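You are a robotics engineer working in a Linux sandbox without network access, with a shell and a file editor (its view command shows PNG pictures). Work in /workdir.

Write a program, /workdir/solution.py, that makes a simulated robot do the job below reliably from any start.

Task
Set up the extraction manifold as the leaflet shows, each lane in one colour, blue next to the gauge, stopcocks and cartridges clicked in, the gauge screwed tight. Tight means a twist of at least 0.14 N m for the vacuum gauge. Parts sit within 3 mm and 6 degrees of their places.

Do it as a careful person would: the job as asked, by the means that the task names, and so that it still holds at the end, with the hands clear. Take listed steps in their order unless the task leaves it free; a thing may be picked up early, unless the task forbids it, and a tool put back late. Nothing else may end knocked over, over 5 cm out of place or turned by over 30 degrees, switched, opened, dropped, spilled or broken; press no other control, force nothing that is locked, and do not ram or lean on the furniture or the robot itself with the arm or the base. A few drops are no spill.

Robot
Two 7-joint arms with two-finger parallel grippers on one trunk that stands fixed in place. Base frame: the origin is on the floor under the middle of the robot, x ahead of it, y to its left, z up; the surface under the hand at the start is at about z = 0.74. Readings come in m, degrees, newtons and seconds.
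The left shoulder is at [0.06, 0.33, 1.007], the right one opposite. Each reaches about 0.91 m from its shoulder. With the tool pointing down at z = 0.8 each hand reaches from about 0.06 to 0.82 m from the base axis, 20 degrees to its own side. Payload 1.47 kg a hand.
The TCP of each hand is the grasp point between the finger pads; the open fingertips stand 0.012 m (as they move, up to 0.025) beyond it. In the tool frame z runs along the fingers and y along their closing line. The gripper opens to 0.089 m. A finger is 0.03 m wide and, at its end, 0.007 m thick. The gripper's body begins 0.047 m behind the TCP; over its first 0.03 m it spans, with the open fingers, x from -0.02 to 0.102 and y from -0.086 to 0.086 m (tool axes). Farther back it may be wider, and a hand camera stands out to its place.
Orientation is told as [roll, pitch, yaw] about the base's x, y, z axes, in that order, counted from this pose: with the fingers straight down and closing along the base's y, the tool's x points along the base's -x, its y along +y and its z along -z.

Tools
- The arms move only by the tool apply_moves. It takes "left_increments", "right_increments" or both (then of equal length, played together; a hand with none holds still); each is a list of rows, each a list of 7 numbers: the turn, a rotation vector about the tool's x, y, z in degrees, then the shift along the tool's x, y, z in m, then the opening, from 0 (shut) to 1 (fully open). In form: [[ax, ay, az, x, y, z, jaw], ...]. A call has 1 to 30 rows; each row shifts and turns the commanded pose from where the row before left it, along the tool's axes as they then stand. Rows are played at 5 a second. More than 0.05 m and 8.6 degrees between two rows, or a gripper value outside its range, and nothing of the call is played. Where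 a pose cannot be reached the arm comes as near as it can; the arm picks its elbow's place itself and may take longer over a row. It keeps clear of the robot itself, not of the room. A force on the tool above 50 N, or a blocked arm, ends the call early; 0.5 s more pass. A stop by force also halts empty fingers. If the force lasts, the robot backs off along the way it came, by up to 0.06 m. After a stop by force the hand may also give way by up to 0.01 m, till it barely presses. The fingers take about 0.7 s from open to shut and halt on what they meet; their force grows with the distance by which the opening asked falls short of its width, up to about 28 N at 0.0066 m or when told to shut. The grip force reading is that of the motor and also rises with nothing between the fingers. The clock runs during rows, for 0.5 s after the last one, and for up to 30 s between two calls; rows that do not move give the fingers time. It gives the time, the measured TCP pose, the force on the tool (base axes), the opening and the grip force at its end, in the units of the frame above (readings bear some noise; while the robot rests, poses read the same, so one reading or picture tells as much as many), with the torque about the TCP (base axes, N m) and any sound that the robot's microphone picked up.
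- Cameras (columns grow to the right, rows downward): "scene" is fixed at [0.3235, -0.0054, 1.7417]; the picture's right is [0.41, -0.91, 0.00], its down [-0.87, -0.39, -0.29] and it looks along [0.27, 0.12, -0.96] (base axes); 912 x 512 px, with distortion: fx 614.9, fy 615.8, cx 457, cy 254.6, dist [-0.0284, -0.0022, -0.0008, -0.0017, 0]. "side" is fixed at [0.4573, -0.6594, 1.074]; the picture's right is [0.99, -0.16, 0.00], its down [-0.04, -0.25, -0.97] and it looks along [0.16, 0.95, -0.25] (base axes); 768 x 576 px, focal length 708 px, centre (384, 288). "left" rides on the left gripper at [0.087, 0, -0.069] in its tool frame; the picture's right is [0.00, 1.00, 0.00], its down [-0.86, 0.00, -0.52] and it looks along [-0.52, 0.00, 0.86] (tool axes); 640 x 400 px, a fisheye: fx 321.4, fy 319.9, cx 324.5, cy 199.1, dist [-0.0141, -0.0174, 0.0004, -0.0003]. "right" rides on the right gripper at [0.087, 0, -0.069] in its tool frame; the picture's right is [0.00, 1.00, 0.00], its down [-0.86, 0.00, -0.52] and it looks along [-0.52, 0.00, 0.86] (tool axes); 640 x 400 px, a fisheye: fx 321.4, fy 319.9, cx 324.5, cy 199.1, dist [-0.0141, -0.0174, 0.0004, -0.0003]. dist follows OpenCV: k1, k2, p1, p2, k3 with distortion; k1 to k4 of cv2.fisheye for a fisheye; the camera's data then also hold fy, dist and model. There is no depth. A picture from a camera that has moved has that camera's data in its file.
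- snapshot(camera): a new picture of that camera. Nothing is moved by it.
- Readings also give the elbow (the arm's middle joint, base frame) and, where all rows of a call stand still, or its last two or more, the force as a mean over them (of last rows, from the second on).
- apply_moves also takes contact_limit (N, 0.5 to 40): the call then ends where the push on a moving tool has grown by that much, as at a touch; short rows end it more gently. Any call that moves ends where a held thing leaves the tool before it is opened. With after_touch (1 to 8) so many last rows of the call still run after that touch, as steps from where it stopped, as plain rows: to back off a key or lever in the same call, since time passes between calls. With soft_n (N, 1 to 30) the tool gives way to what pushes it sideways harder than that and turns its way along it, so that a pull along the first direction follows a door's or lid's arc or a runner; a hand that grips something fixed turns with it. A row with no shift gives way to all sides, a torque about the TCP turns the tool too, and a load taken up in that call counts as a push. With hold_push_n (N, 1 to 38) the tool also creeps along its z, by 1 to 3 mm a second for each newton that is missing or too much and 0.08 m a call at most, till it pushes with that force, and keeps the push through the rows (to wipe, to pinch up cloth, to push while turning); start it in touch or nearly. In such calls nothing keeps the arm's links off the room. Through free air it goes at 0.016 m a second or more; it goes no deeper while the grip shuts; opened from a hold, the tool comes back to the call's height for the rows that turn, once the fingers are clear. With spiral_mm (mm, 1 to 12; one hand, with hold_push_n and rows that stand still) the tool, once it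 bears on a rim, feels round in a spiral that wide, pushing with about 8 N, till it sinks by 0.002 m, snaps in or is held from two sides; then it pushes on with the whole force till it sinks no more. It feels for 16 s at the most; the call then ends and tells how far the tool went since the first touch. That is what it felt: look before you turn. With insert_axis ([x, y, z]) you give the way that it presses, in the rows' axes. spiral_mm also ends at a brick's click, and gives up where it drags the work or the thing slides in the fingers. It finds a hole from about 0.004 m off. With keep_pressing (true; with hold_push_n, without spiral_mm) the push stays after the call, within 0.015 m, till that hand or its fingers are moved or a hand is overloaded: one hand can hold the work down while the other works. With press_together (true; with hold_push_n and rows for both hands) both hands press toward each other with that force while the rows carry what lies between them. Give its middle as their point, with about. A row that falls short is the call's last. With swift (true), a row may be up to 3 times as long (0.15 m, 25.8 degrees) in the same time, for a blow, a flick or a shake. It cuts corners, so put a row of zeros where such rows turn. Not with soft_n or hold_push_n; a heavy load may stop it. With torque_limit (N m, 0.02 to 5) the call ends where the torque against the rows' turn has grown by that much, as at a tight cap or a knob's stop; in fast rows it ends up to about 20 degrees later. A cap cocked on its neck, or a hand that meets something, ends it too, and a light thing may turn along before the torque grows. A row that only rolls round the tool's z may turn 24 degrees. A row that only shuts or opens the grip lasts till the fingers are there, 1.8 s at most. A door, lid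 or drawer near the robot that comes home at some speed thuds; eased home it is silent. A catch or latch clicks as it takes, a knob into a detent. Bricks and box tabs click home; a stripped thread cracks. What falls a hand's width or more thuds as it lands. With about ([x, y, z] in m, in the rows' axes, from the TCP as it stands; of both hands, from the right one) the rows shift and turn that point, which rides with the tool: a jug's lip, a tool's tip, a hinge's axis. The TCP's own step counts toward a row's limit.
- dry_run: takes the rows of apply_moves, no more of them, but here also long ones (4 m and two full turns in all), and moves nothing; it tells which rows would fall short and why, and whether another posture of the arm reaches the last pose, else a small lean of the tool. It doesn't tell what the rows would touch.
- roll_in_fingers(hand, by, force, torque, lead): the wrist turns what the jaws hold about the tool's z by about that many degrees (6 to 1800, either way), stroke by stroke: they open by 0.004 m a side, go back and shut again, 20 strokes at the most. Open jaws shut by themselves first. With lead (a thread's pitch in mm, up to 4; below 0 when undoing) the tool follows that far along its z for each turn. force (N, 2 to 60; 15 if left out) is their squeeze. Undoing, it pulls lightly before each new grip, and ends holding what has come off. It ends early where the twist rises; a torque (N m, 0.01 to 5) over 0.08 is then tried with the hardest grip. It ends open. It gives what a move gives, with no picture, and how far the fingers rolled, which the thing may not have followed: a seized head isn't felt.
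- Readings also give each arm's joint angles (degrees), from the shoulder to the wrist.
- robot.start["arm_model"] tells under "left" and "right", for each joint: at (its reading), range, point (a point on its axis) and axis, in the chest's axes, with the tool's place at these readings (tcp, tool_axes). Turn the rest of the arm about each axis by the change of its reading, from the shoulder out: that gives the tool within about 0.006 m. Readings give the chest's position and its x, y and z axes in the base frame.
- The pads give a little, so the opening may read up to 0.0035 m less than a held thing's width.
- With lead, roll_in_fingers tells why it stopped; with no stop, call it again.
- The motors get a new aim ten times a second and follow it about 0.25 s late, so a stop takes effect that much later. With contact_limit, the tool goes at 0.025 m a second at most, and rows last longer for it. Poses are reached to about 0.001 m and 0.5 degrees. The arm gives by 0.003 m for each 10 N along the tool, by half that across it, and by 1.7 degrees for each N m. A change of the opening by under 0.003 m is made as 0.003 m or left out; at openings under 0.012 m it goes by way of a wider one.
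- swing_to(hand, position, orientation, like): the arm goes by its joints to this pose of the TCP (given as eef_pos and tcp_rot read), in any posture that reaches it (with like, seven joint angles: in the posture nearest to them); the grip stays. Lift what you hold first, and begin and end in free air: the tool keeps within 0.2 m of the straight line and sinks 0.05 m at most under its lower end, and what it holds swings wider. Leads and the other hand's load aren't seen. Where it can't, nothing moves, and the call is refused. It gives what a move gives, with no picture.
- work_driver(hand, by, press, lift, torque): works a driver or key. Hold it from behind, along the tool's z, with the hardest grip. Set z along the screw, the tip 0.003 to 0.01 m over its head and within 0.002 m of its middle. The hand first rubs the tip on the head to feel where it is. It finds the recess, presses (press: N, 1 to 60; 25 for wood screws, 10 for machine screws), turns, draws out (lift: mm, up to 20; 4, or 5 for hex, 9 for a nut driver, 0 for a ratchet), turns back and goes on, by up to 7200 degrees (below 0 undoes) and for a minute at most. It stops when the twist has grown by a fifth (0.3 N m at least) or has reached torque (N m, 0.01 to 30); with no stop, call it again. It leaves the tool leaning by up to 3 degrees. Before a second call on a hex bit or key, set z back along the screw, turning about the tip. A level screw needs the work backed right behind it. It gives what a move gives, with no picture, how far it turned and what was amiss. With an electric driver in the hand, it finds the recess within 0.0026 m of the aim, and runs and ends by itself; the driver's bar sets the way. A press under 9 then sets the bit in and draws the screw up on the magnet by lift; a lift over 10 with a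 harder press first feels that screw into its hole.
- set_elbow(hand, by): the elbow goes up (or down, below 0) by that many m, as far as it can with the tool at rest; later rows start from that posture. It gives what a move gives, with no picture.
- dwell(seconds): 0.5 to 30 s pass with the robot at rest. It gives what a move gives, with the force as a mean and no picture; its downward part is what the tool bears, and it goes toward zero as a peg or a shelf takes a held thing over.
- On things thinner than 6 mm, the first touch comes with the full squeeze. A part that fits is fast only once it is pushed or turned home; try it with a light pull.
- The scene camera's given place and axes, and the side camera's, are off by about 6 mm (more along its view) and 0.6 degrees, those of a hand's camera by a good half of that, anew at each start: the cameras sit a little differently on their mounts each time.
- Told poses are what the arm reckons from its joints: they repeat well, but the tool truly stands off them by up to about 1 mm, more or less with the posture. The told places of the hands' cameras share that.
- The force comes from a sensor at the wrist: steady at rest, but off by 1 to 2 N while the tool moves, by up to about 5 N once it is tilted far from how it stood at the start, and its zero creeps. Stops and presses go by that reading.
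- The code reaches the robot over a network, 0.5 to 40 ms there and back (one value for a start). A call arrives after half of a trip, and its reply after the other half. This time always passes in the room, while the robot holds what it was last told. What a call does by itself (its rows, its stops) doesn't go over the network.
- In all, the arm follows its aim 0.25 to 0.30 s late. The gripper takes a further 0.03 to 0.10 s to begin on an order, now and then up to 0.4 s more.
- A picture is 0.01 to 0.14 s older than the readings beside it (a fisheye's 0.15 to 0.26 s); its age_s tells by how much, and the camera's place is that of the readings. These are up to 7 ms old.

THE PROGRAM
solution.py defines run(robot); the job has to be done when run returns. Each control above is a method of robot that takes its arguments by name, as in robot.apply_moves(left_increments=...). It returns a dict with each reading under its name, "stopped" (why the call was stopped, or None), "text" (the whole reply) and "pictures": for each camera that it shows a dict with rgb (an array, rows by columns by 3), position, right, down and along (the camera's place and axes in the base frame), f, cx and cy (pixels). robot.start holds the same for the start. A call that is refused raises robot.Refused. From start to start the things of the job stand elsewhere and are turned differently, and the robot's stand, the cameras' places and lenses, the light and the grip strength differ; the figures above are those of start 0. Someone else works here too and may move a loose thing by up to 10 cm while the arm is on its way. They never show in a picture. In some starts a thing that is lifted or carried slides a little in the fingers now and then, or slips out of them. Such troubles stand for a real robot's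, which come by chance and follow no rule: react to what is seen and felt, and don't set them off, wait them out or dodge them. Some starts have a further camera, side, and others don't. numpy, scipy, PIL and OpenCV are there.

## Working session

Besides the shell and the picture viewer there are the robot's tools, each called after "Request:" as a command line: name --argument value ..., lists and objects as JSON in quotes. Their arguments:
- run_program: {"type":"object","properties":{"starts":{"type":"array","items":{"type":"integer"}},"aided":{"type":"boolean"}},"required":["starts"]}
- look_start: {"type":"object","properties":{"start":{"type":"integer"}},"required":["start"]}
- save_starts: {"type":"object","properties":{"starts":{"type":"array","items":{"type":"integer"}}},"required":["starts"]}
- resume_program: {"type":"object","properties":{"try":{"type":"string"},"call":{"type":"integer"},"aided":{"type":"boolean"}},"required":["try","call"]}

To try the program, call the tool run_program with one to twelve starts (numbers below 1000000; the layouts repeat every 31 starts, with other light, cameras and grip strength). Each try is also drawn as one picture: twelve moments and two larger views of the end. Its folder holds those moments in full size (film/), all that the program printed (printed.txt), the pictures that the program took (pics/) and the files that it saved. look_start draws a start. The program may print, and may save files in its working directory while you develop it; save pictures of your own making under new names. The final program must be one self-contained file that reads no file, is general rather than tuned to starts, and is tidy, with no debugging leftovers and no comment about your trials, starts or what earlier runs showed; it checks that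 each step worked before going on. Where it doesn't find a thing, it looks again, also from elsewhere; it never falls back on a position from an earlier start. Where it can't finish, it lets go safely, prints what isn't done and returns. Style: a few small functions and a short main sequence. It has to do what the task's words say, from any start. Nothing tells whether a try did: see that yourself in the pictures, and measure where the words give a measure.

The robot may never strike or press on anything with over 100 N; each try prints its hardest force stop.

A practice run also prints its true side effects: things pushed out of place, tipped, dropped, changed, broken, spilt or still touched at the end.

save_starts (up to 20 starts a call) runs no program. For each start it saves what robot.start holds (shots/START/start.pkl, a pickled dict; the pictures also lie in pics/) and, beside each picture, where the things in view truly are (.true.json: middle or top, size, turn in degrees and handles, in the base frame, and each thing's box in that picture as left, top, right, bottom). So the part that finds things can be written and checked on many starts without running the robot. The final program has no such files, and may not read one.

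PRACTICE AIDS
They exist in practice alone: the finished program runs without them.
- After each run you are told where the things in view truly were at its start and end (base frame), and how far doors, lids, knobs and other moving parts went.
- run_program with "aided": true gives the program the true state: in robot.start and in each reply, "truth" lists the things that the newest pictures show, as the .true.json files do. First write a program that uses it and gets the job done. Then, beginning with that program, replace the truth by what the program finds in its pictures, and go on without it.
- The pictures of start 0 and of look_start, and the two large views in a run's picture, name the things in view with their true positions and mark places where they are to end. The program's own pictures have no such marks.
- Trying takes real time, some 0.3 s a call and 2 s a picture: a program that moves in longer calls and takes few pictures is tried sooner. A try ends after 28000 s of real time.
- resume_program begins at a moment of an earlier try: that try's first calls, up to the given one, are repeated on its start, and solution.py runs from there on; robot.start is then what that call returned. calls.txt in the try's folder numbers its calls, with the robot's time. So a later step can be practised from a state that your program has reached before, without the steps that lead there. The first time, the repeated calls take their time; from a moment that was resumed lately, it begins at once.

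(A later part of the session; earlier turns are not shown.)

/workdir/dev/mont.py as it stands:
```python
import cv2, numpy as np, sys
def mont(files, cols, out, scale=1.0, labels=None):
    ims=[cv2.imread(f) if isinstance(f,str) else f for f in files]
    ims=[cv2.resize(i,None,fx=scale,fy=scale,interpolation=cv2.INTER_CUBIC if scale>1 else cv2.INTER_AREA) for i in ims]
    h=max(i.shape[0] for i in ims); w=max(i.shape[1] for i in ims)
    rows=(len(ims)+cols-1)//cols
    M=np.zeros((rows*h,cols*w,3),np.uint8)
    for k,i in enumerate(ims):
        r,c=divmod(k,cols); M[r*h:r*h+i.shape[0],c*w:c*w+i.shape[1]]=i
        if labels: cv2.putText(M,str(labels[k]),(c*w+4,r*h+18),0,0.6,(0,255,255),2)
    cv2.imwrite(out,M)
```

View /workdir/view/a.png

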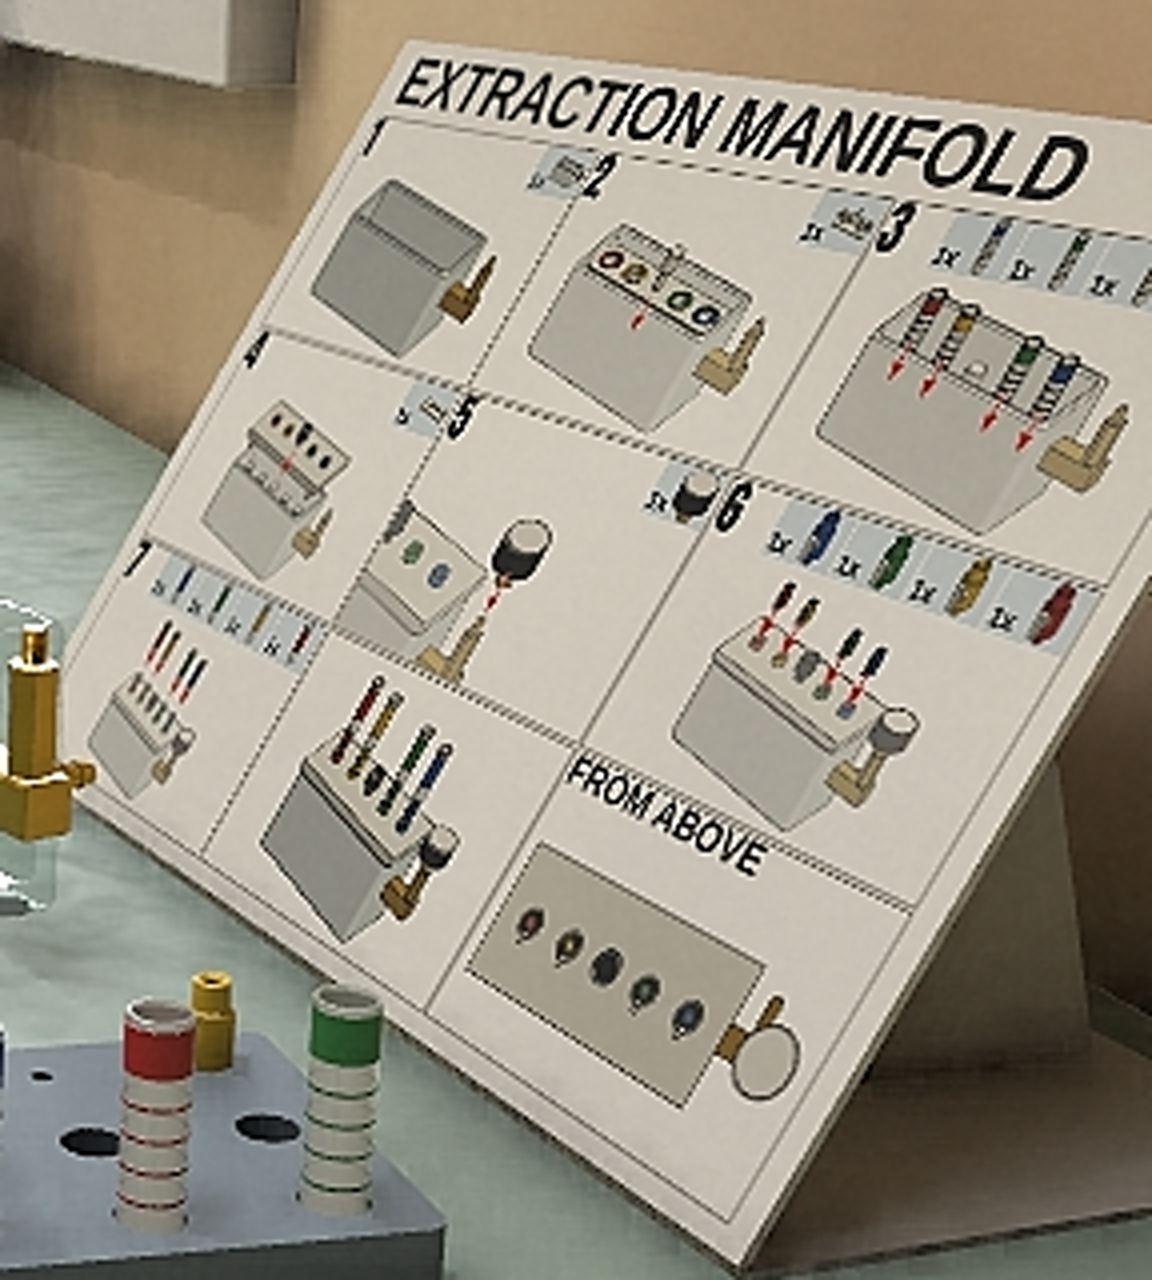

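View /workdir/view/b.png

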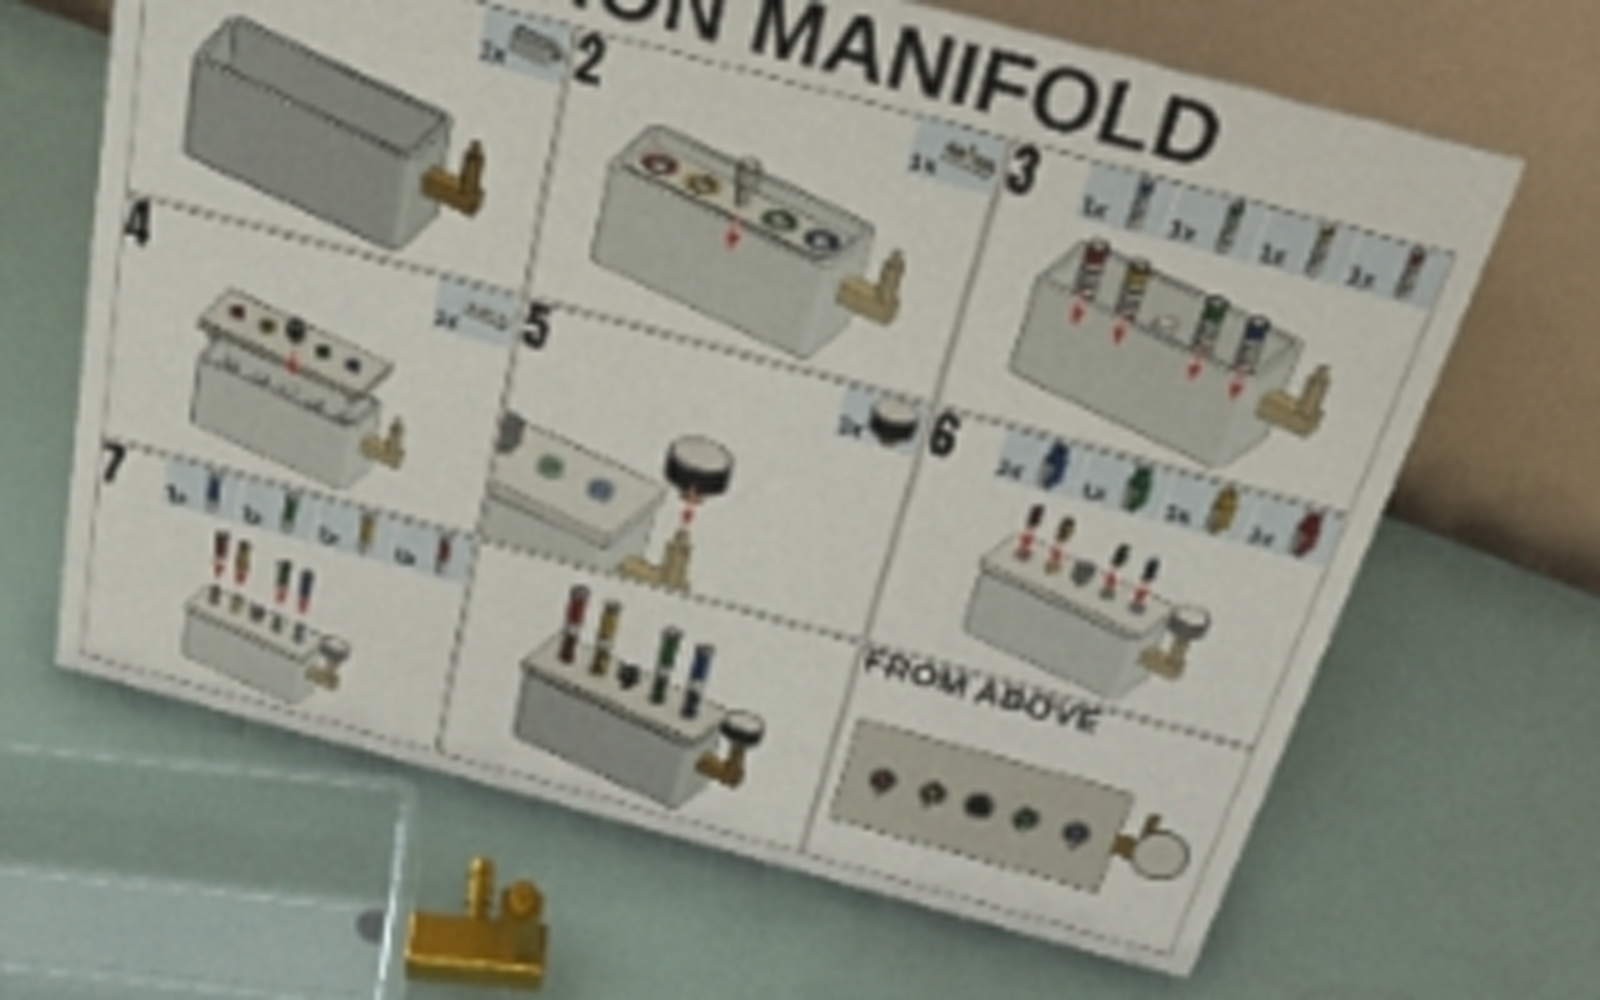

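View /workdir/view/sc0.png

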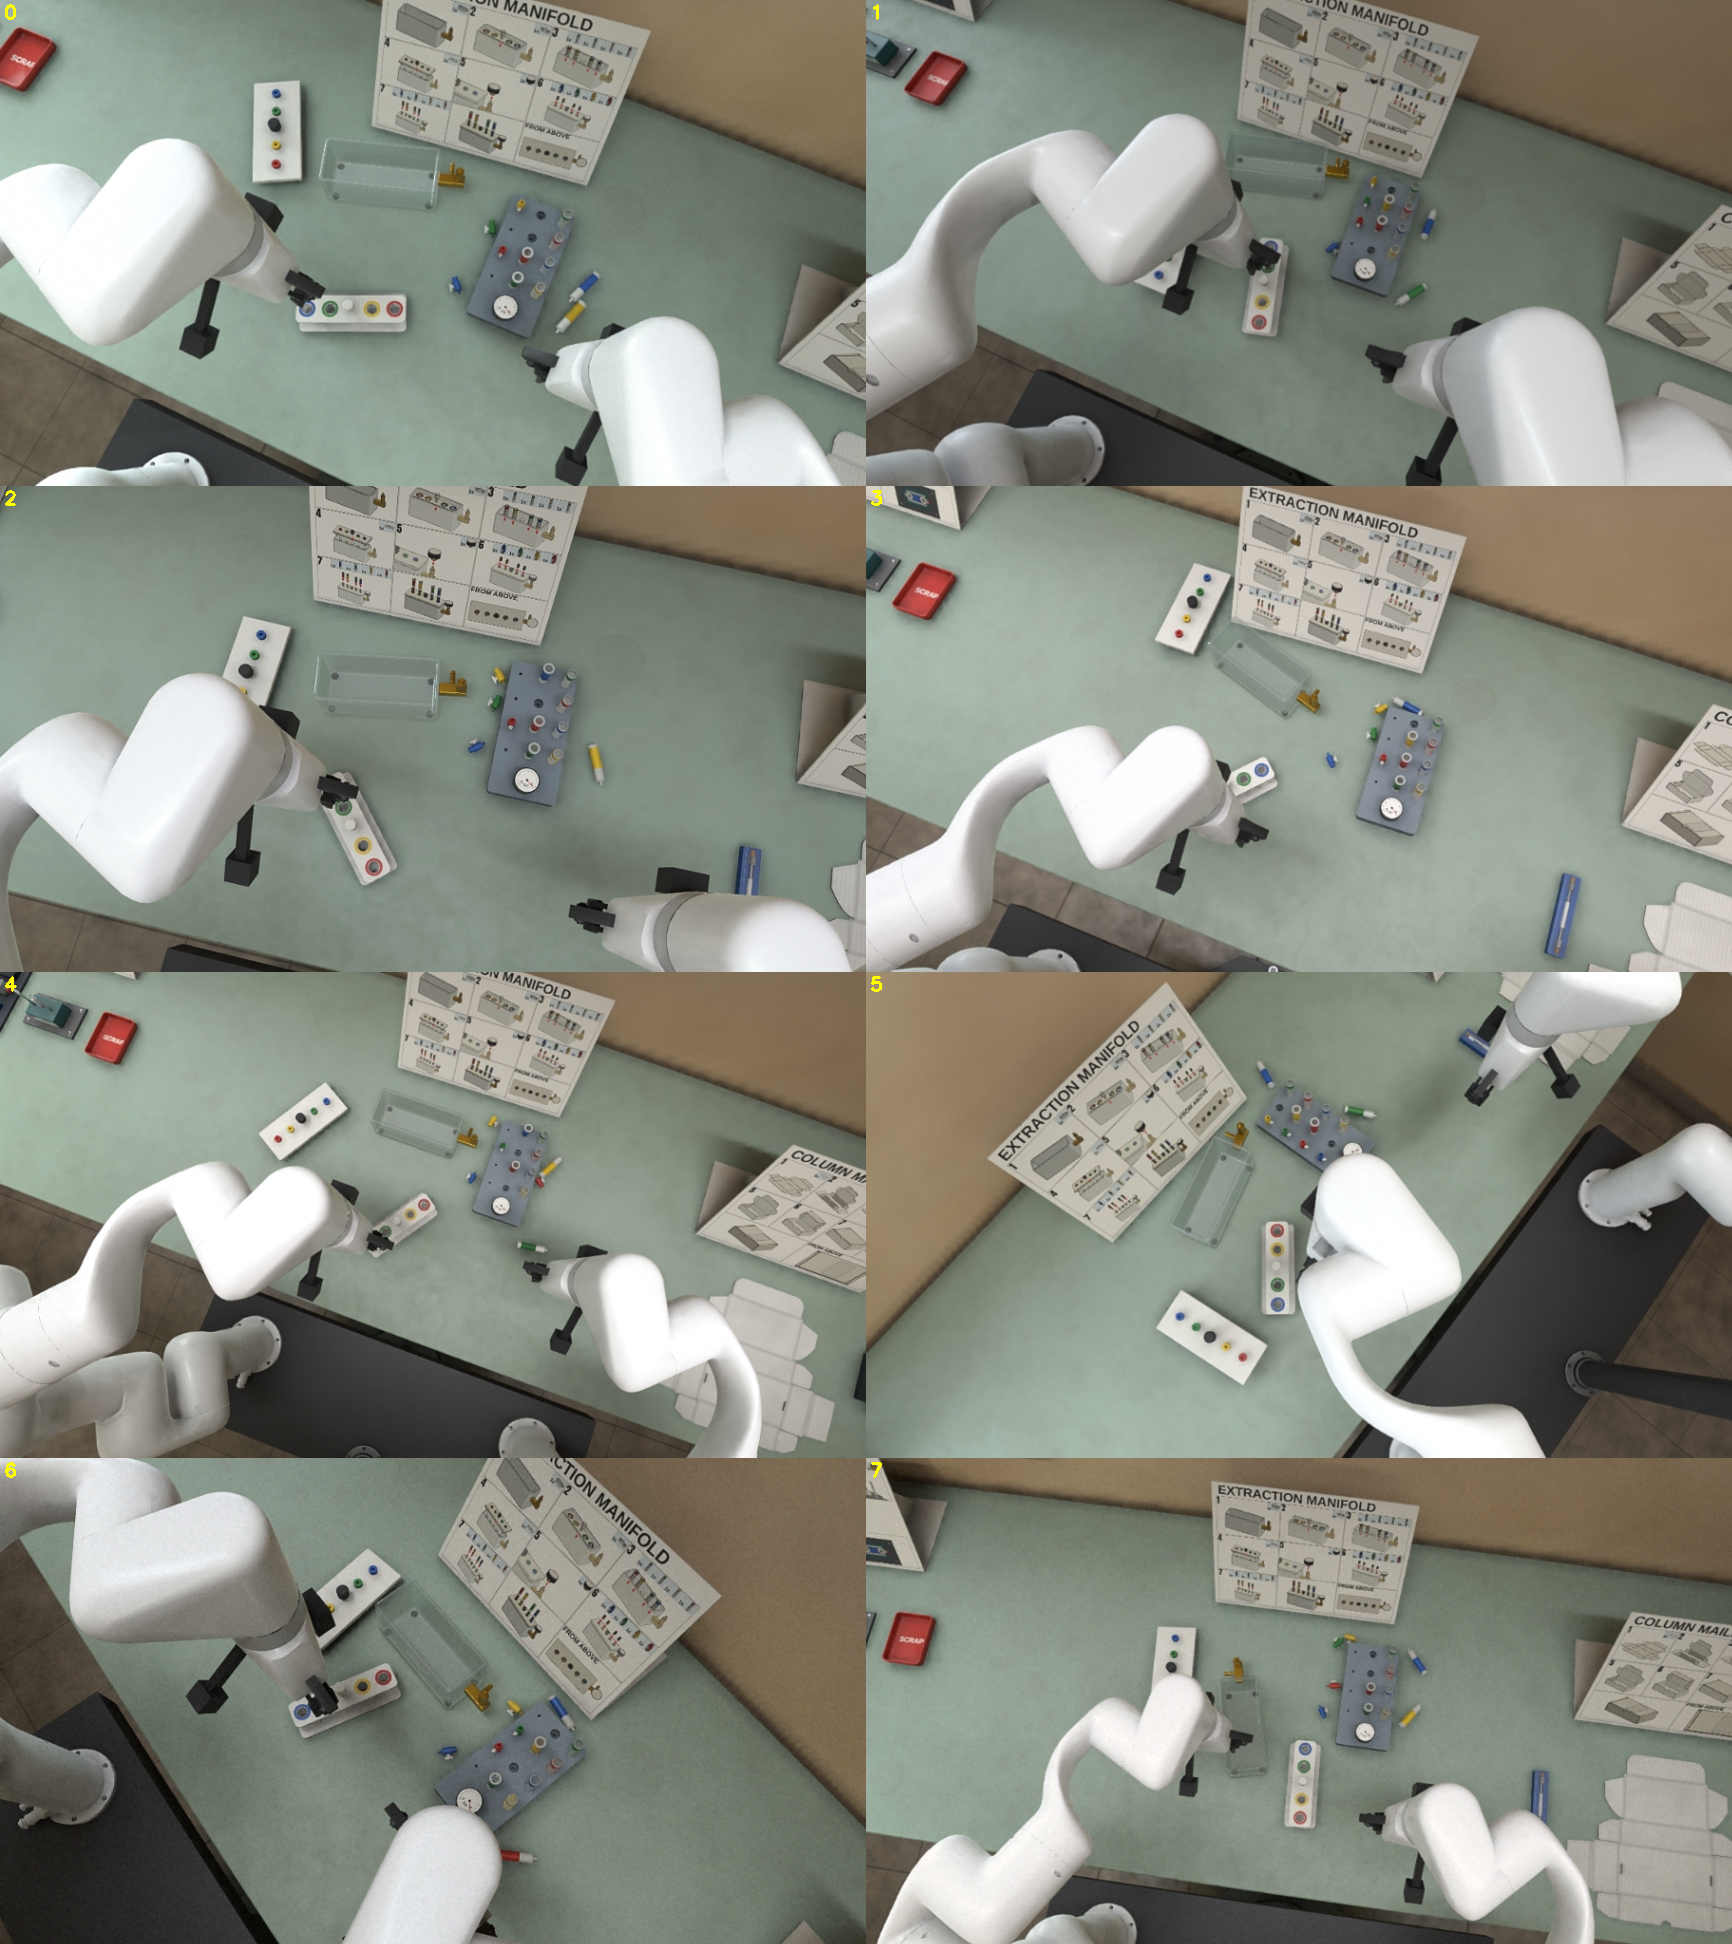

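```bash
cd /workdir; cat > dev/tab.py <<'E'
import json,glob,pickle
def truth(s):
    T={}
    for f in glob.glob(f'/workdir/shots/{s}/pics/*.true.json'):
        for t in json.load(open(f))['things']: T[t['name']]=t
    return T
if __name__=='__main__':
  for s in range(31):
    T=truth(s)
    d=pickle.load(open(f'shots/{s}/start.pkl','rb'))
    def f(n):
        t=T.get(n)
        return '%.3f %.3f %.3f y%4d'%(*t['centre'],t['yaw']) if t else 'none'
    print(s,'tank',f('manifold tank'),'| rack',f('tube rack'),'| lid',f('manifold lid'),'| gauge',f('vacuum gauge'), len(T), 'side' in d['pictures'], d['chest position'])
    print('     ', '; '.join('%s %s %.3f %.3f %.3f y%d t%d'%(n.split()[0][0],n.split()[1][:4],*t['centre'],t['yaw'],t['tilt']) for n,t in T.items() if t['tilt']>3))
E
python3 dev/tab.py
```

```text
0 tank 0.683 0.221 0.795 y -73 | rack 0.440 0.191 0.778 y 114 | lid 0.688 0.467 0.768 y  28 | gauge 0.543 -0.044 0.780 y -90 16 True [-0.0001, 0.0001, 1.0069]
      y cart 0.581 -0.154 0.748 y67 t89; g stop 0.676 0.032 0.745 y114 t90; b stop 0.553 0.049 0.745 y129 t90; b cart 0.640 -0.158 0.748 y-104 t88
1 tank 0.703 0.178 0.795 y -75 | rack 0.468 0.127 0.778 y  15 | lid 0.481 0.324 0.768 y-179 | gauge 0.562 -0.038 0.780 y -88 16 True [0.0002, -0.0001, 1.007]
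      g cart 0.560 -0.139 0.748 y143 t88; b stop 0.593 0.033 0.746 y-122 t90; b cart 0.718 -0.128 0.748 y-2 t88
2 tank 0.653 0.203 0.795 y -81 | rack 0.415 0.213 0.778 y  41 | lid 0.628 0.454 0.768 y  -2 | gauge 0.546 -0.045 0.780 y -90 16 True [0.0, 0.0002, 1.0069]
      y stop 0.725 0.031 0.745 y129 t90; y cart 0.607 -0.164 0.748 y-158 t88; g stop 0.677 0.029 0.745 y81 t90; b stop 0.597 0.045 0.745 y-141 t90
3 tank 0.739 0.178 0.795 y-108 | rack 0.498 0.168 0.778 y -41 | lid 0.841 0.392 0.768 y   0 | gauge 0.565 -0.134 0.780 y -87 16 True [-0.0, -0.0001, 1.0071]
      y stop 0.767 -0.049 0.745 y51 t90; g stop 0.706 -0.054 0.745 y107 t90; b stop 0.630 0.004 0.745 y-50 t90; b cart 0.791 -0.099 0.748 y77 t88
4 tank 0.663 0.127 0.795 y -90 | rack 0.431 0.113 0.778 y 145 | lid 0.585 0.416 0.768 y -31 | gauge 0.546 -0.095 0.780 y -90 16 True [-0.0001, 0.0, 1.0069]
      r stop 0.645 -0.169 0.746 y-39 t90; y stop 0.748 -0.016 0.745 y-102 t90; y cart 0.690 -0.184 0.748 y-110 t88; g cart 0.487 -0.201 0.748 y-82 t88; b stop 0.598 -0.009 0.745 y-98 t90
5 tank 0.702 0.178 0.795 y -74 | rack 0.504 0.232 0.778 y 131 | lid 0.516 0.417 0.768 y   8 | gauge 0.535 -0.043 0.780 y -87 16 True [-0.0, -0.0001, 1.007]
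      g cart 0.584 -0.141 0.748 y-153 t88; b cart 0.806 -0.078 0.748 y-23 t88
6 tank 0.663 0.127 0.795 y -90 | rack 0.496 0.175 0.778 y 166 | lid 0.606 0.329 0.768 y   8 | gauge 0.546 -0.095 0.780 y -90 16 True [-0.0001, 0.0, 1.007]
      r cart 0.554 -0.203 0.748 y-45 t88; y stop 0.714 -0.017 0.745 y-175 t90; b stop 0.576 -0.006 0.746 y63 t90; b cart 0.773 -0.075 0.748 y-98 t88
7 tank 0.543 0.121 0.795 y  14 | rack 0.422 -0.028 0.778 y   4 | lid 0.634 0.295 0.768 y   6 | gauge 0.546 -0.145 0.780 y -90 16 True [-0.0, -0.0001, 1.007]
      r stop 0.657 -0.066 0.745 y10 t90; y stop 0.769 -0.091 0.746 y167 t90; y cart 0.611 -0.246 0.748 y-34 t88; g stop 0.760 -0.062 0.745 y-128 t90; b stop 0.592 -0.051 0.745 y-59 t90; b cart 0.737 -0.246 0.748 y38 t88
8 tank 0.719 0.148 0.795 y 108 | rack 0.555 0.212 0.778 y -74 | lid 0.705 0.414 0.768 y-173 | gauge 0.546 -0.078 0.780 y -94 16 True [-0.0001, 0.0001, 1.007]
      y stop 0.784 -0.088 0.745 y139 t90; y cart 0.818 -0.140 0.748 y-132 t88; g cart 0.588 -0.234 0.748 y74 t88
9 tank 0.723 0.246 0.795 y -97 | rack 0.477 0.224 0.778 y-148 | lid 0.548 0.456 0.768 y-100 | gauge 0.546 0.005 0.780 y -90 16 True [-0.0, -0.0001, 1.0069]
      r stop 0.695 -0.124 0.751 y-112 t125; r cart 0.665 -0.126 0.748 y-120 t89; y stop 0.775 0.062 0.745 y27 t90; g cart 0.575 -0.103 0.748 y106 t88; b cart 0.872 -0.101 0.748 y152 t88
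10 tank 0.713 0.027 0.795 y -90 | rack 0.496 0.001 0.778 y-113 | lid 0.669 0.307 0.768 y  65 | gauge 0.596 -0.195 0.780 y -90 16 True [0.0001, 0.0001, 1.0071]
      y stop 0.825 -0.128 0.745 y10 t90; y cart 0.636 -0.309 0.748 y90 t89; g stop 0.720 -0.121 0.745 y97 t90; b stop 0.631 -0.101 0.745 y124 t90; b cart 0.779 -0.279 0.748 y-172 t88
11 tank 0.668 0.129 0.795 y-113 | rack 0.492 0.124 0.778 y  99 | lid 0.558 0.392 0.768 y  96 | gauge 0.546 -0.095 0.780 y -90 16 True [-0.0001, -0.0, 1.0069]
      r cart 0.607 -0.215 0.748 y129 t88; y stop 0.730 -0.028 0.749 y101 t90; b cart 0.793 -0.140 0.748 y81 t88
12 tank 0.463 0.111 0.795 y  99 | rack 0.635 0.106 0.778 y  87 | lid 0.684 0.274 0.768 y-176 | gauge 0.596 -0.185 0.780 y -89 16 True [0.0, -0.0, 1.007]
      r stop 0.717 -0.252 0.745 y-87 t90; r cart 0.668 -0.272 0.748 y107 t89; g cart 0.684 -0.352 0.748 y-67 t88; b cart 0.764 -0.335 0.748 y-107 t89
13 tank 0.663 0.177 0.795 y -90 | rack 0.479 0.170 0.778 y-163 | lid 0.568 0.426 0.768 y  53 | gauge 0.546 -0.045 0.780 y -90 16 True [0.0001, -0.0, 1.007]
      r cart 0.567 -0.157 0.748 y-25 t88; y stop 0.729 0.028 0.745 y-73 t90; y cart 0.705 -0.163 0.748 y-160 t88; b stop 0.627 0.023 0.748 y89 t90; b cart 0.774 -0.115 0.748 y153 t89
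14 tank 0.702 0.141 0.795 y-109 | rack 0.479 0.218 0.778 y 151 | lid 0.644 0.397 0.768 y  94 | gauge 0.494 -0.087 0.780 y -91 16 True [-0.0, 0.0001, 1.0069]
      g cart 0.569 -0.229 0.748 y167 t88; b cart 0.792 -0.213 0.748 y37 t88
15 tank 0.702 0.082 0.795 y -88 | rack 0.550 0.126 0.778 y  54 | lid 0.580 0.327 0.768 y  30 | gauge 0.546 -0.145 0.780 y -90 16 True [-0.0002, -0.0001, 1.0069]
      r stop 0.633 -0.071 0.745 y-139 t90; r cart 0.557 -0.227 0.748 y-2 t88; y stop 0.738 -0.067 0.745 y89 t90; g stop 0.673 -0.063 0.745 y-1 t90; b cart 0.805 -0.202 0.748 y-19 t88
16 tank 0.705 0.087 0.795 y-110 | rack 0.464 0.113 0.778 y 163 | lid 0.576 0.299 0.768 y  -7 | gauge 0.568 -0.130 0.780 y -94 16 True [0.0, -0.0002, 1.0069]
      y stop 0.804 -0.115 0.745 y-170 t90; y cart 0.717 -0.248 0.748 y-55 t88
17 tank 0.630 0.149 0.795 y 102 | rack 0.416 0.143 0.778 y-104 | lid 0.602 0.393 0.768 y 176 | gauge 0.562 -0.133 0.780 y -97 16 True [-0.0, 0.0001, 1.0069]
      r stop 0.642 -0.068 0.745 y-173 t90; y stop 0.781 -0.009 0.745 y-143 t90; g stop 0.717 -0.004 0.745 y15 t90
18 tank 0.698 0.166 0.795 y -97 | rack 0.450 0.158 0.778 y  42 | lid 0.592 0.412 0.768 y -40 | gauge 0.518 -0.078 0.780 y -88 16 True [0.0001, -0.0001, 1.0071]
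      r stop 0.590 -0.220 0.745 y-109 t90; y stop 0.730 0.004 0.745 y-23 t90; y cart 0.728 -0.201 0.748 y152 t88; g cart 0.531 -0.218 0.748 y-17 t88; b stop 0.554 0.013 0.745 y-49 t90; b cart 0.738 -0.051 0.748 y96 t88
19 tank 0.713 0.206 0.795 y-102 | rack 0.482 0.233 0.778 y  87 | lid 0.696 0.460 0.768 y -50 | gauge 0.510 -0.074 0.780 y -88 16 True [-0.0002, -0.0001, 1.0071]
      r stop 0.611 -0.143 0.745 y53 t90; y stop 0.793 0.031 0.745 y113 t90; y cart 0.665 -0.157 0.748 y-36 t88; b cart 0.822 -0.041 0.748 y55 t88
20 tank 0.414 0.076 0.795 y  72 | rack 0.736 0.253 0.778 y  70 | lid 0.519 0.356 0.768 y  91 | gauge 0.550 -0.013 0.780 y -83 16 True [0.0001, -0.0002, 1.007]
      r cart 0.739 -0.234 0.748 y-152 t88; y cart 0.739 -0.107 0.748 y-173 t88; g cart 0.534 -0.127 0.748 y-136 t88; b cart 0.665 -0.166 0.748 y179 t88
21 tank 0.671 0.173 0.795 y -95 | rack 0.467 0.066 0.778 y 140 | lid 0.721 0.397 0.768 y -22 | gauge 0.546 -0.095 0.780 y -90 16 True [-0.0, -0.0, 1.0068]
      r stop 0.638 -0.022 0.745 y86 t90; y stop 0.751 0.008 0.745 y-16 t90; g stop 0.693 -0.023 0.745 y-89 t90; g cart 0.679 -0.207 0.748 y-160 t88; b stop 0.605 -0.022 0.745 y87 t90
22 tank 0.703 0.136 0.795 y  89 | rack 0.547 0.143 0.778 y  64 | lid 0.724 0.370 0.768 y -22 | gauge 0.539 -0.088 0.780 y -89 16 True [-0.0, 0.0, 1.007]
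      y stop 0.782 -0.063 0.745 y-65 t90; y cart 0.712 -0.218 0.748 y157 t88; g cart 0.540 -0.181 0.748 y-165 t88
23 tank 0.705 0.155 0.795 y  88 | rack 0.484 0.101 0.778 y-119 | lid 0.514 0.340 0.768 y  50 | gauge 0.507 -0.100 0.780 y-110 16 True [0.0001, -0.0001, 1.0071]
      r stop 0.647 -0.067 0.748 y-121 t90; y stop 0.727 -0.136 0.750 y-11 t90; g stop 0.679 -0.081 0.745 y-126 t90; b stop 0.617 0.003 0.745 y-177 t90; b cart 0.834 -0.146 0.748 y-81 t88
24 tank 0.665 0.160 0.795 y  90 | rack 0.471 0.148 0.778 y 152 | lid 0.556 0.376 0.768 y  86 | gauge 0.546 -0.095 0.780 y -90 16 True [-0.0001, -0.0001, 1.0071]
      r stop 0.684 -0.028 0.750 y62 t90; y stop 0.780 -0.084 0.745 y162 t90; b stop 0.605 0.006 0.745 y11 t90; b cart 0.763 -0.237 0.748 y85 t88
25 tank 0.670 0.113 0.795 y -66 | rack 0.428 0.143 0.778 y -52 | lid 0.671 0.381 0.768 y  57 | gauge 0.546 -0.095 0.780 y -90 16 True [-0.0001, 0.0, 1.007]
      r stop 0.617 -0.196 0.745 y72 t90; r cart 0.558 -0.220 0.748 y59 t88; b cart 0.881 -0.137 0.748 y-114 t88
26 tank 0.670 0.243 0.795 y -78 | rack 0.321 -0.089 0.778 y -67 | lid 0.506 0.180 0.768 y  70 | gauge 0.546 -0.195 0.780 y -90 16 True [0.0001, 0.0001, 1.007]
      r cart 0.652 -0.301 0.748 y69 t88; y stop 0.780 -0.173 0.745 y-45 t90; y cart 0.696 -0.291 0.748 y29 t88; g stop 0.676 -0.119 0.745 y86 t90; g cart 0.578 -0.344 0.748 y30 t88; b cart 0.804 -0.266 0.748 y47 t88
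27 tank 0.720 0.185 0.795 y -92 | rack 0.453 0.083 0.778 y  23 | lid 0.581 0.356 0.768 y  75 | gauge 0.589 -0.103 0.780 y -84 16 True [0.0001, 0.0001, 1.0069]
      y stop 0.826 0.078 0.745 y-90 t90; b stop 0.640 0.079 0.745 y2 t90
28 tank 0.478 -0.064 0.795 y  -1 | rack 0.607 0.054 0.778 y   3 | lid 0.559 0.273 0.768 y -38 | gauge 0.546 -0.195 0.780 y -90 16 True [-0.0, -0.0, 1.0069]
      r cart 0.657 -0.308 0.748 y-168 t88; y stop 0.710 -0.114 0.745 y88 t90; g cart 0.535 -0.295 0.748 y154 t88; b cart 0.887 -0.256 0.748 y-156 t88
29 tank 0.698 0.026 0.795 y 104 | rack 0.513 0.064 0.778 y-105 | lid 0.543 0.283 0.768 y-149 | gauge 0.546 -0.195 0.780 y -90 16 True [0.0001, 0.0001, 1.007]
      y cart 0.662 -0.269 0.748 y-173 t88; g cart 0.530 -0.319 0.748 y-52 t88; b cart 0.680 -0.332 0.748 y-178 t88
30 tank 0.712 0.183 0.795 y-103 | rack 0.530 0.210 0.778 y 151 | lid 0.514 0.419 0.768 y 179 | gauge 0.485 -0.080 0.780 y -77 16 True [-0.0001, -0.0001, 1.007]
      y stop 0.782 0.003 0.745 y32 t90; g stop 0.601 0.022 0.745 y84 t90; g cart 0.707 -0.196 0.748 y2 t88; b cart 0.812 -0.188 0.748 y45 t88
```

View /workdir/view/sc1.png

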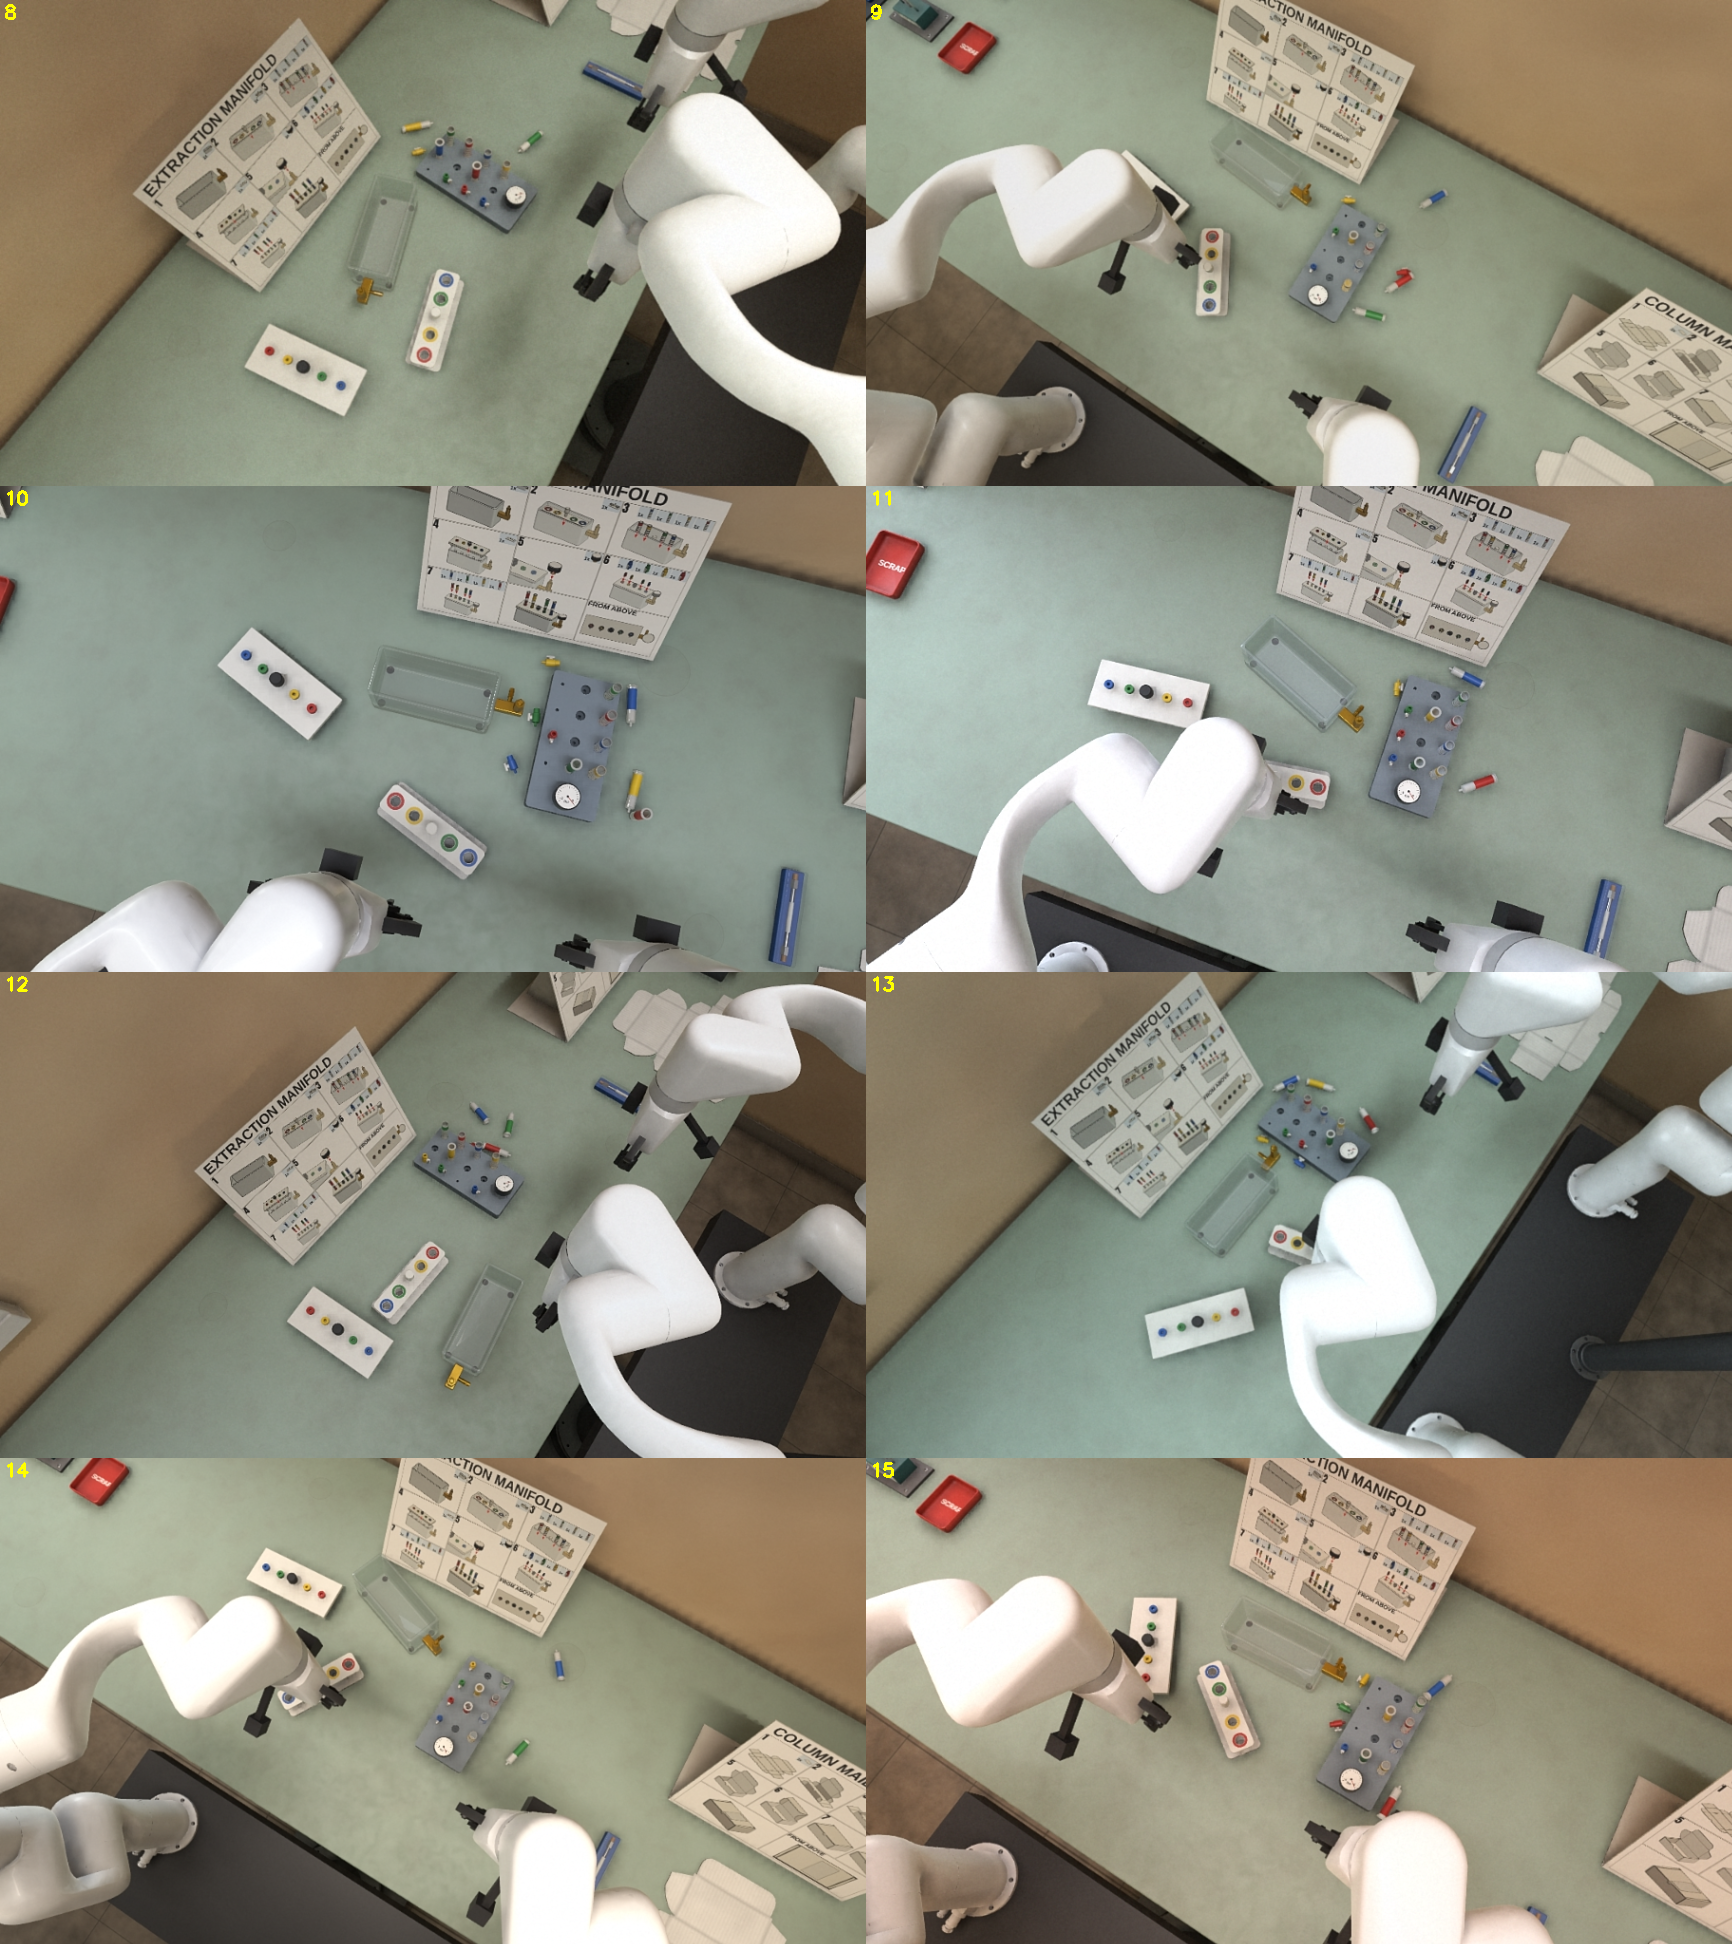

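```bash
cd /workdir; python3 -c "
import sys; sys.path.insert(0,'dev')
from mont import *
import pickle
for s in range(31):
    d=pickle.load(open(f'shots/{s}/start.pkl','rb'))
    p=d['pictures']
    print(s, d['left_eef_pos'], d['right_eef_pos'], d['left_tcp_rot'], p['scene']['position'], p['scene']['f'], p['scene']['rgb'].shape, p['left']['f'], p['left']['rgb'].shape, p['side']['position'])
i=cv2.imread('shots/0/pics/000_side.png')[255:540,190:600]
cv2.imwrite('view/a.png',cv2.resize(i,None,fx=4,fy=4,interpolation=cv2.INTER_CUBIC))
"
```

```text
0 [0.399, 0.2345, 1.0886] [0.4373, -0.1525, 1.0329] [0.0, 0.0, 0.1] [ 0.3235 -0.0054  1.7417] 614.9 (512, 912, 3) 321.4 (400, 640, 3) [ 0.4573 -0.6594  1.074 ]
1 [0.4355, 0.1567, 1.0459] [0.364, -0.1451, 1.1135] [0.0, 0.0, 0.0] [ 0.2844 -0.0188  1.6897] 516.9 (512, 912, 3) 321.4 (400, 640, 3) [0.0828 0.702  1.1998]
2 [0.43, 0.2483, 1.1019] [0.3639, -0.1435, 1.116] [0.0, -0.1, 0.0] [0.3767 0.0786 1.759 ] 633.8 (512, 912, 3) 321.4 (400, 640, 3) [0.3284 0.9432 1.143 ]
3 [0.3776, 0.1043, 1.0871] [0.3373, -0.6191, 1.0984] [0.0, 0.0, 0.1] [ 0.2445 -0.0829  1.936 ] 668.2 (512, 912, 3) 321.4 (400, 640, 3) [0.2126 0.8368 1.2654]
4 [0.3627, 0.1485, 1.1008] [0.4079, -0.2185, 1.0327] [0.0, 0.0, 0.1] [ 0.3353 -0.0031  1.8089] 477.0 (512, 912, 3) 321.4 (400, 640, 3) [ 0.393  -0.6867  1.2869]
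5 [0.4337, 0.162, 1.0722] [0.4108, -0.2126, 1.0276] [0.0, 0.0, 0.0] [0.4026 0.2763 1.764 ] 525.3 (512, 912, 3) 321.4 (400, 640, 3) [0.0645 0.7968 1.0828]
6 [0.4472, 0.1189, 1.0563] [0.4353, -0.1588, 1.0238] [-0.1, 0.0, 0.1] [ 0.4134 -0.1688  1.6861] 598.6 (512, 912, 3) 321.4 (400, 640, 3) [ 0.183  -0.9961  1.1053]
7 [0.44, 0.144, 1.0435] [0.3318, -0.2086, 1.1219] [0.0, -0.1, 0.1] [ 0.2524 -0.0471  2.1189] 668.2 (512, 912, 3) 321.4 (400, 640, 3) [ 0.0242 -0.6173  1.1735]
8 [0.3759, 0.1107, 1.1148] [0.4156, -0.2044, 1.047] [-0.1, -0.1, 0.1] [0.4455 0.4128 1.7286] 545.8 (512, 912, 3) 321.4 (400, 640, 3) [3.0000e-04 6.6820e-01 1.1796e+00]
9 [0.4535, 0.2483, 1.0164] [0.3664, -0.1368, 1.0887] [-0.1, -0.1, 0.1] [ 0.3885 -0.0532  1.7932] 521.4 (512, 912, 3) 321.4 (400, 640, 3) [ 0.2369 -0.6074  1.1515]
10 [0.3849, 0.07, 1.0948] [0.3949, -0.2411, 1.052] [0.0, 0.0, 0.0] [ 0.4665 -0.0047  1.7937] 668.2 (512, 912, 3) 321.4 (400, 640, 3) [0.2853 0.8224 1.1314]
11 [0.44, 0.144, 1.0238] [0.3579, -0.159, 1.1208] [0.0, 0.1, 0.1] [0.388  0.0584 1.7775] 604.9 (512, 912, 3) 321.4 (400, 640, 3) [ 0.1294 -0.5778  1.1468]
12 [0.3891, 0.0455, 1.0811] [0.4138, -0.2858, 1.0156] [0.0, -0.1, 0.1] [0.4352 0.296  1.7724] 524.1 (512, 912, 3) 321.4 (400, 640, 3) [ 8.0000e-04 -1.0802e+00  1.3654e+00]
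13 [0.4017, 0.2303, 1.054] [0.4417, -0.1378, 1.0361] [0.0, -0.1, 0.1] [0.3662 0.3745 1.7643] 516.1 (512, 912, 3) 321.4 (400, 640, 3) [ 0.1459 -0.929   1.2499]
14 [0.4387, 0.1471, 1.0383] [0.3954, -0.2404, 1.109] [0.0, 0.0, 0.0] [ 0.3811 -0.1176  1.8157] 527.1 (512, 912, 3) 321.4 (400, 640, 3) [ 0.4129 -0.7377  1.2451]
15 [0.4324, 0.166, 1.0504] [0.4085, -0.2178, 1.097] [0.0, -0.1, 0.1] [ 0.3616 -0.1536  1.7526] 578.7 (512, 912, 3) 321.4 (400, 640, 3) [ 0.4139 -0.7051  1.2743]
16 [0.4431, 0.1331, 1.0209] [0.4195, -0.2892, 1.1208] [0.0, 0.0, 0.0] [ 0.3939 -0.0359  1.7646] 663.7 (512, 912, 3) 321.4 (400, 640, 3) [0.0924 0.6569 1.2379]
17 [0.3808, 0.0919, 1.0862] [0.4206, -0.1928, 1.0434] [0.0, 0.0, 0.1] [ 0.388  -0.0774  1.7195] 507.3 (512, 912, 3) 321.4 (400, 640, 3) [0.2987 0.8595 1.1763]
18 [0.3647, 0.1403, 1.0908] [0.4035, -0.2266, 1.0635] [-0.1, 0.2, 0.2] [0.3428 0.2288 1.8142] 591.0 (512, 912, 3) 321.4 (400, 640, 3) [-0.0266  1.194   1.2916]
19 [0.4073, 0.2196, 1.1182] [0.425, -0.1836, 1.0147] [0.0, 0.0, 0.0] [ 0.3919 -0.0394  1.7615] 487.3 (512, 912, 3) 321.4 (400, 640, 3) [ 0.0831 -0.8555  1.3363]
20 [0.3595, 0.1562, 1.0903] [0.4198, -0.1948, 1.0594] [0.1, 0.0, 0.1] [0.2351 0.0208 1.8384] 507.2 (512, 912, 3) 321.4 (400, 640, 3) [0.2478 0.9457 1.2629]
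21 [0.4407, 0.1413, 1.0565] [0.3984, -0.2358, 1.0661] [0.0, 0.0, 0.1] [ 0.3301 -0.0491  1.7507] 668.2 (512, 912, 3) 321.4 (400, 640, 3) [-0.1743  0.9809  1.3302]
22 [0.3674, 0.1354, 1.0812] [0.3643, -0.1445, 1.1116] [0.1, 0.0, 0.0] [0.3443 0.3871 1.7414] 587.6 (512, 912, 3) 321.4 (400, 640, 3) [ 0.0663 -0.9805  1.2381]
23 [0.4388, 0.1475, 1.0611] [0.3946, -0.2436, 1.1096] [0.0, 0.0, 0.0] [0.2357 0.2027 2.1076] 668.2 (512, 912, 3) 321.4 (400, 640, 3) [0.1616 0.7953 1.2595]
24 [0.44, 0.1449, 1.0341] [0.429, -0.1719, 1.0478] [0.0, 0.0, 0.3] [0.6436 0.1251 1.8414] 604.5 (512, 912, 3) 321.4 (400, 640, 3) [ 0.3061 -0.7009  1.2481]
25 [0.3735, 0.1168, 1.0848] [0.4354, -0.2566, 1.0861] [0.0, 0.0, 0.0] [0.3935 0.1704 1.7967] 668.2 (512, 912, 3) 321.4 (400, 640, 3) [ 0.341  -0.7071  1.1208]
26 [0.4354, 0.1571, 1.0349] [0.4031, -0.2277, 1.0477] [0.0, 0.0, 0.1] [ 0.3648 -0.1675  1.8074] 559.2 (512, 912, 3) 321.4 (400, 640, 3) [0.1799 0.7799 1.2175]
27 [0.4335, 0.1626, 1.0546] [0.3647, -0.1427, 1.1069] [0.0, 0.0, 0.2] [0.4456 0.1028 1.789 ] 625.2 (512, 912, 3) 321.4 (400, 640, 3) [ 0.3496 -0.6099  1.2452]
28 [0.4524, 0.0965, 1.0161] [0.3796, -0.2645, 1.0594] [0.0, 0.0, 0.0] [0.3032 0.1535 1.8356] 579.4 (512, 912, 3) 321.4 (400, 640, 3) [ 0.1561 -0.7538  1.285 ]
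29 [0.3909, 0.0259, 1.0691] [0.3928, -0.2444, 1.099] [-0.1, 0.0, 0.1] [0.3487 0.0144 1.7943] 668.2 (512, 912, 3) 321.4 (400, 640, 3) [ 0.3482 -0.8198  1.1413]
30 [0.4305, 0.1702, 1.03] [0.4376, -0.1527, 1.071] [0.0, 0.0, 0.0] [0.7203 0.1925 1.8235] 599.3 (512, 912, 3) 321.4 (400, 640, 3) [ 0.2045 -0.6236  1.2146]
```

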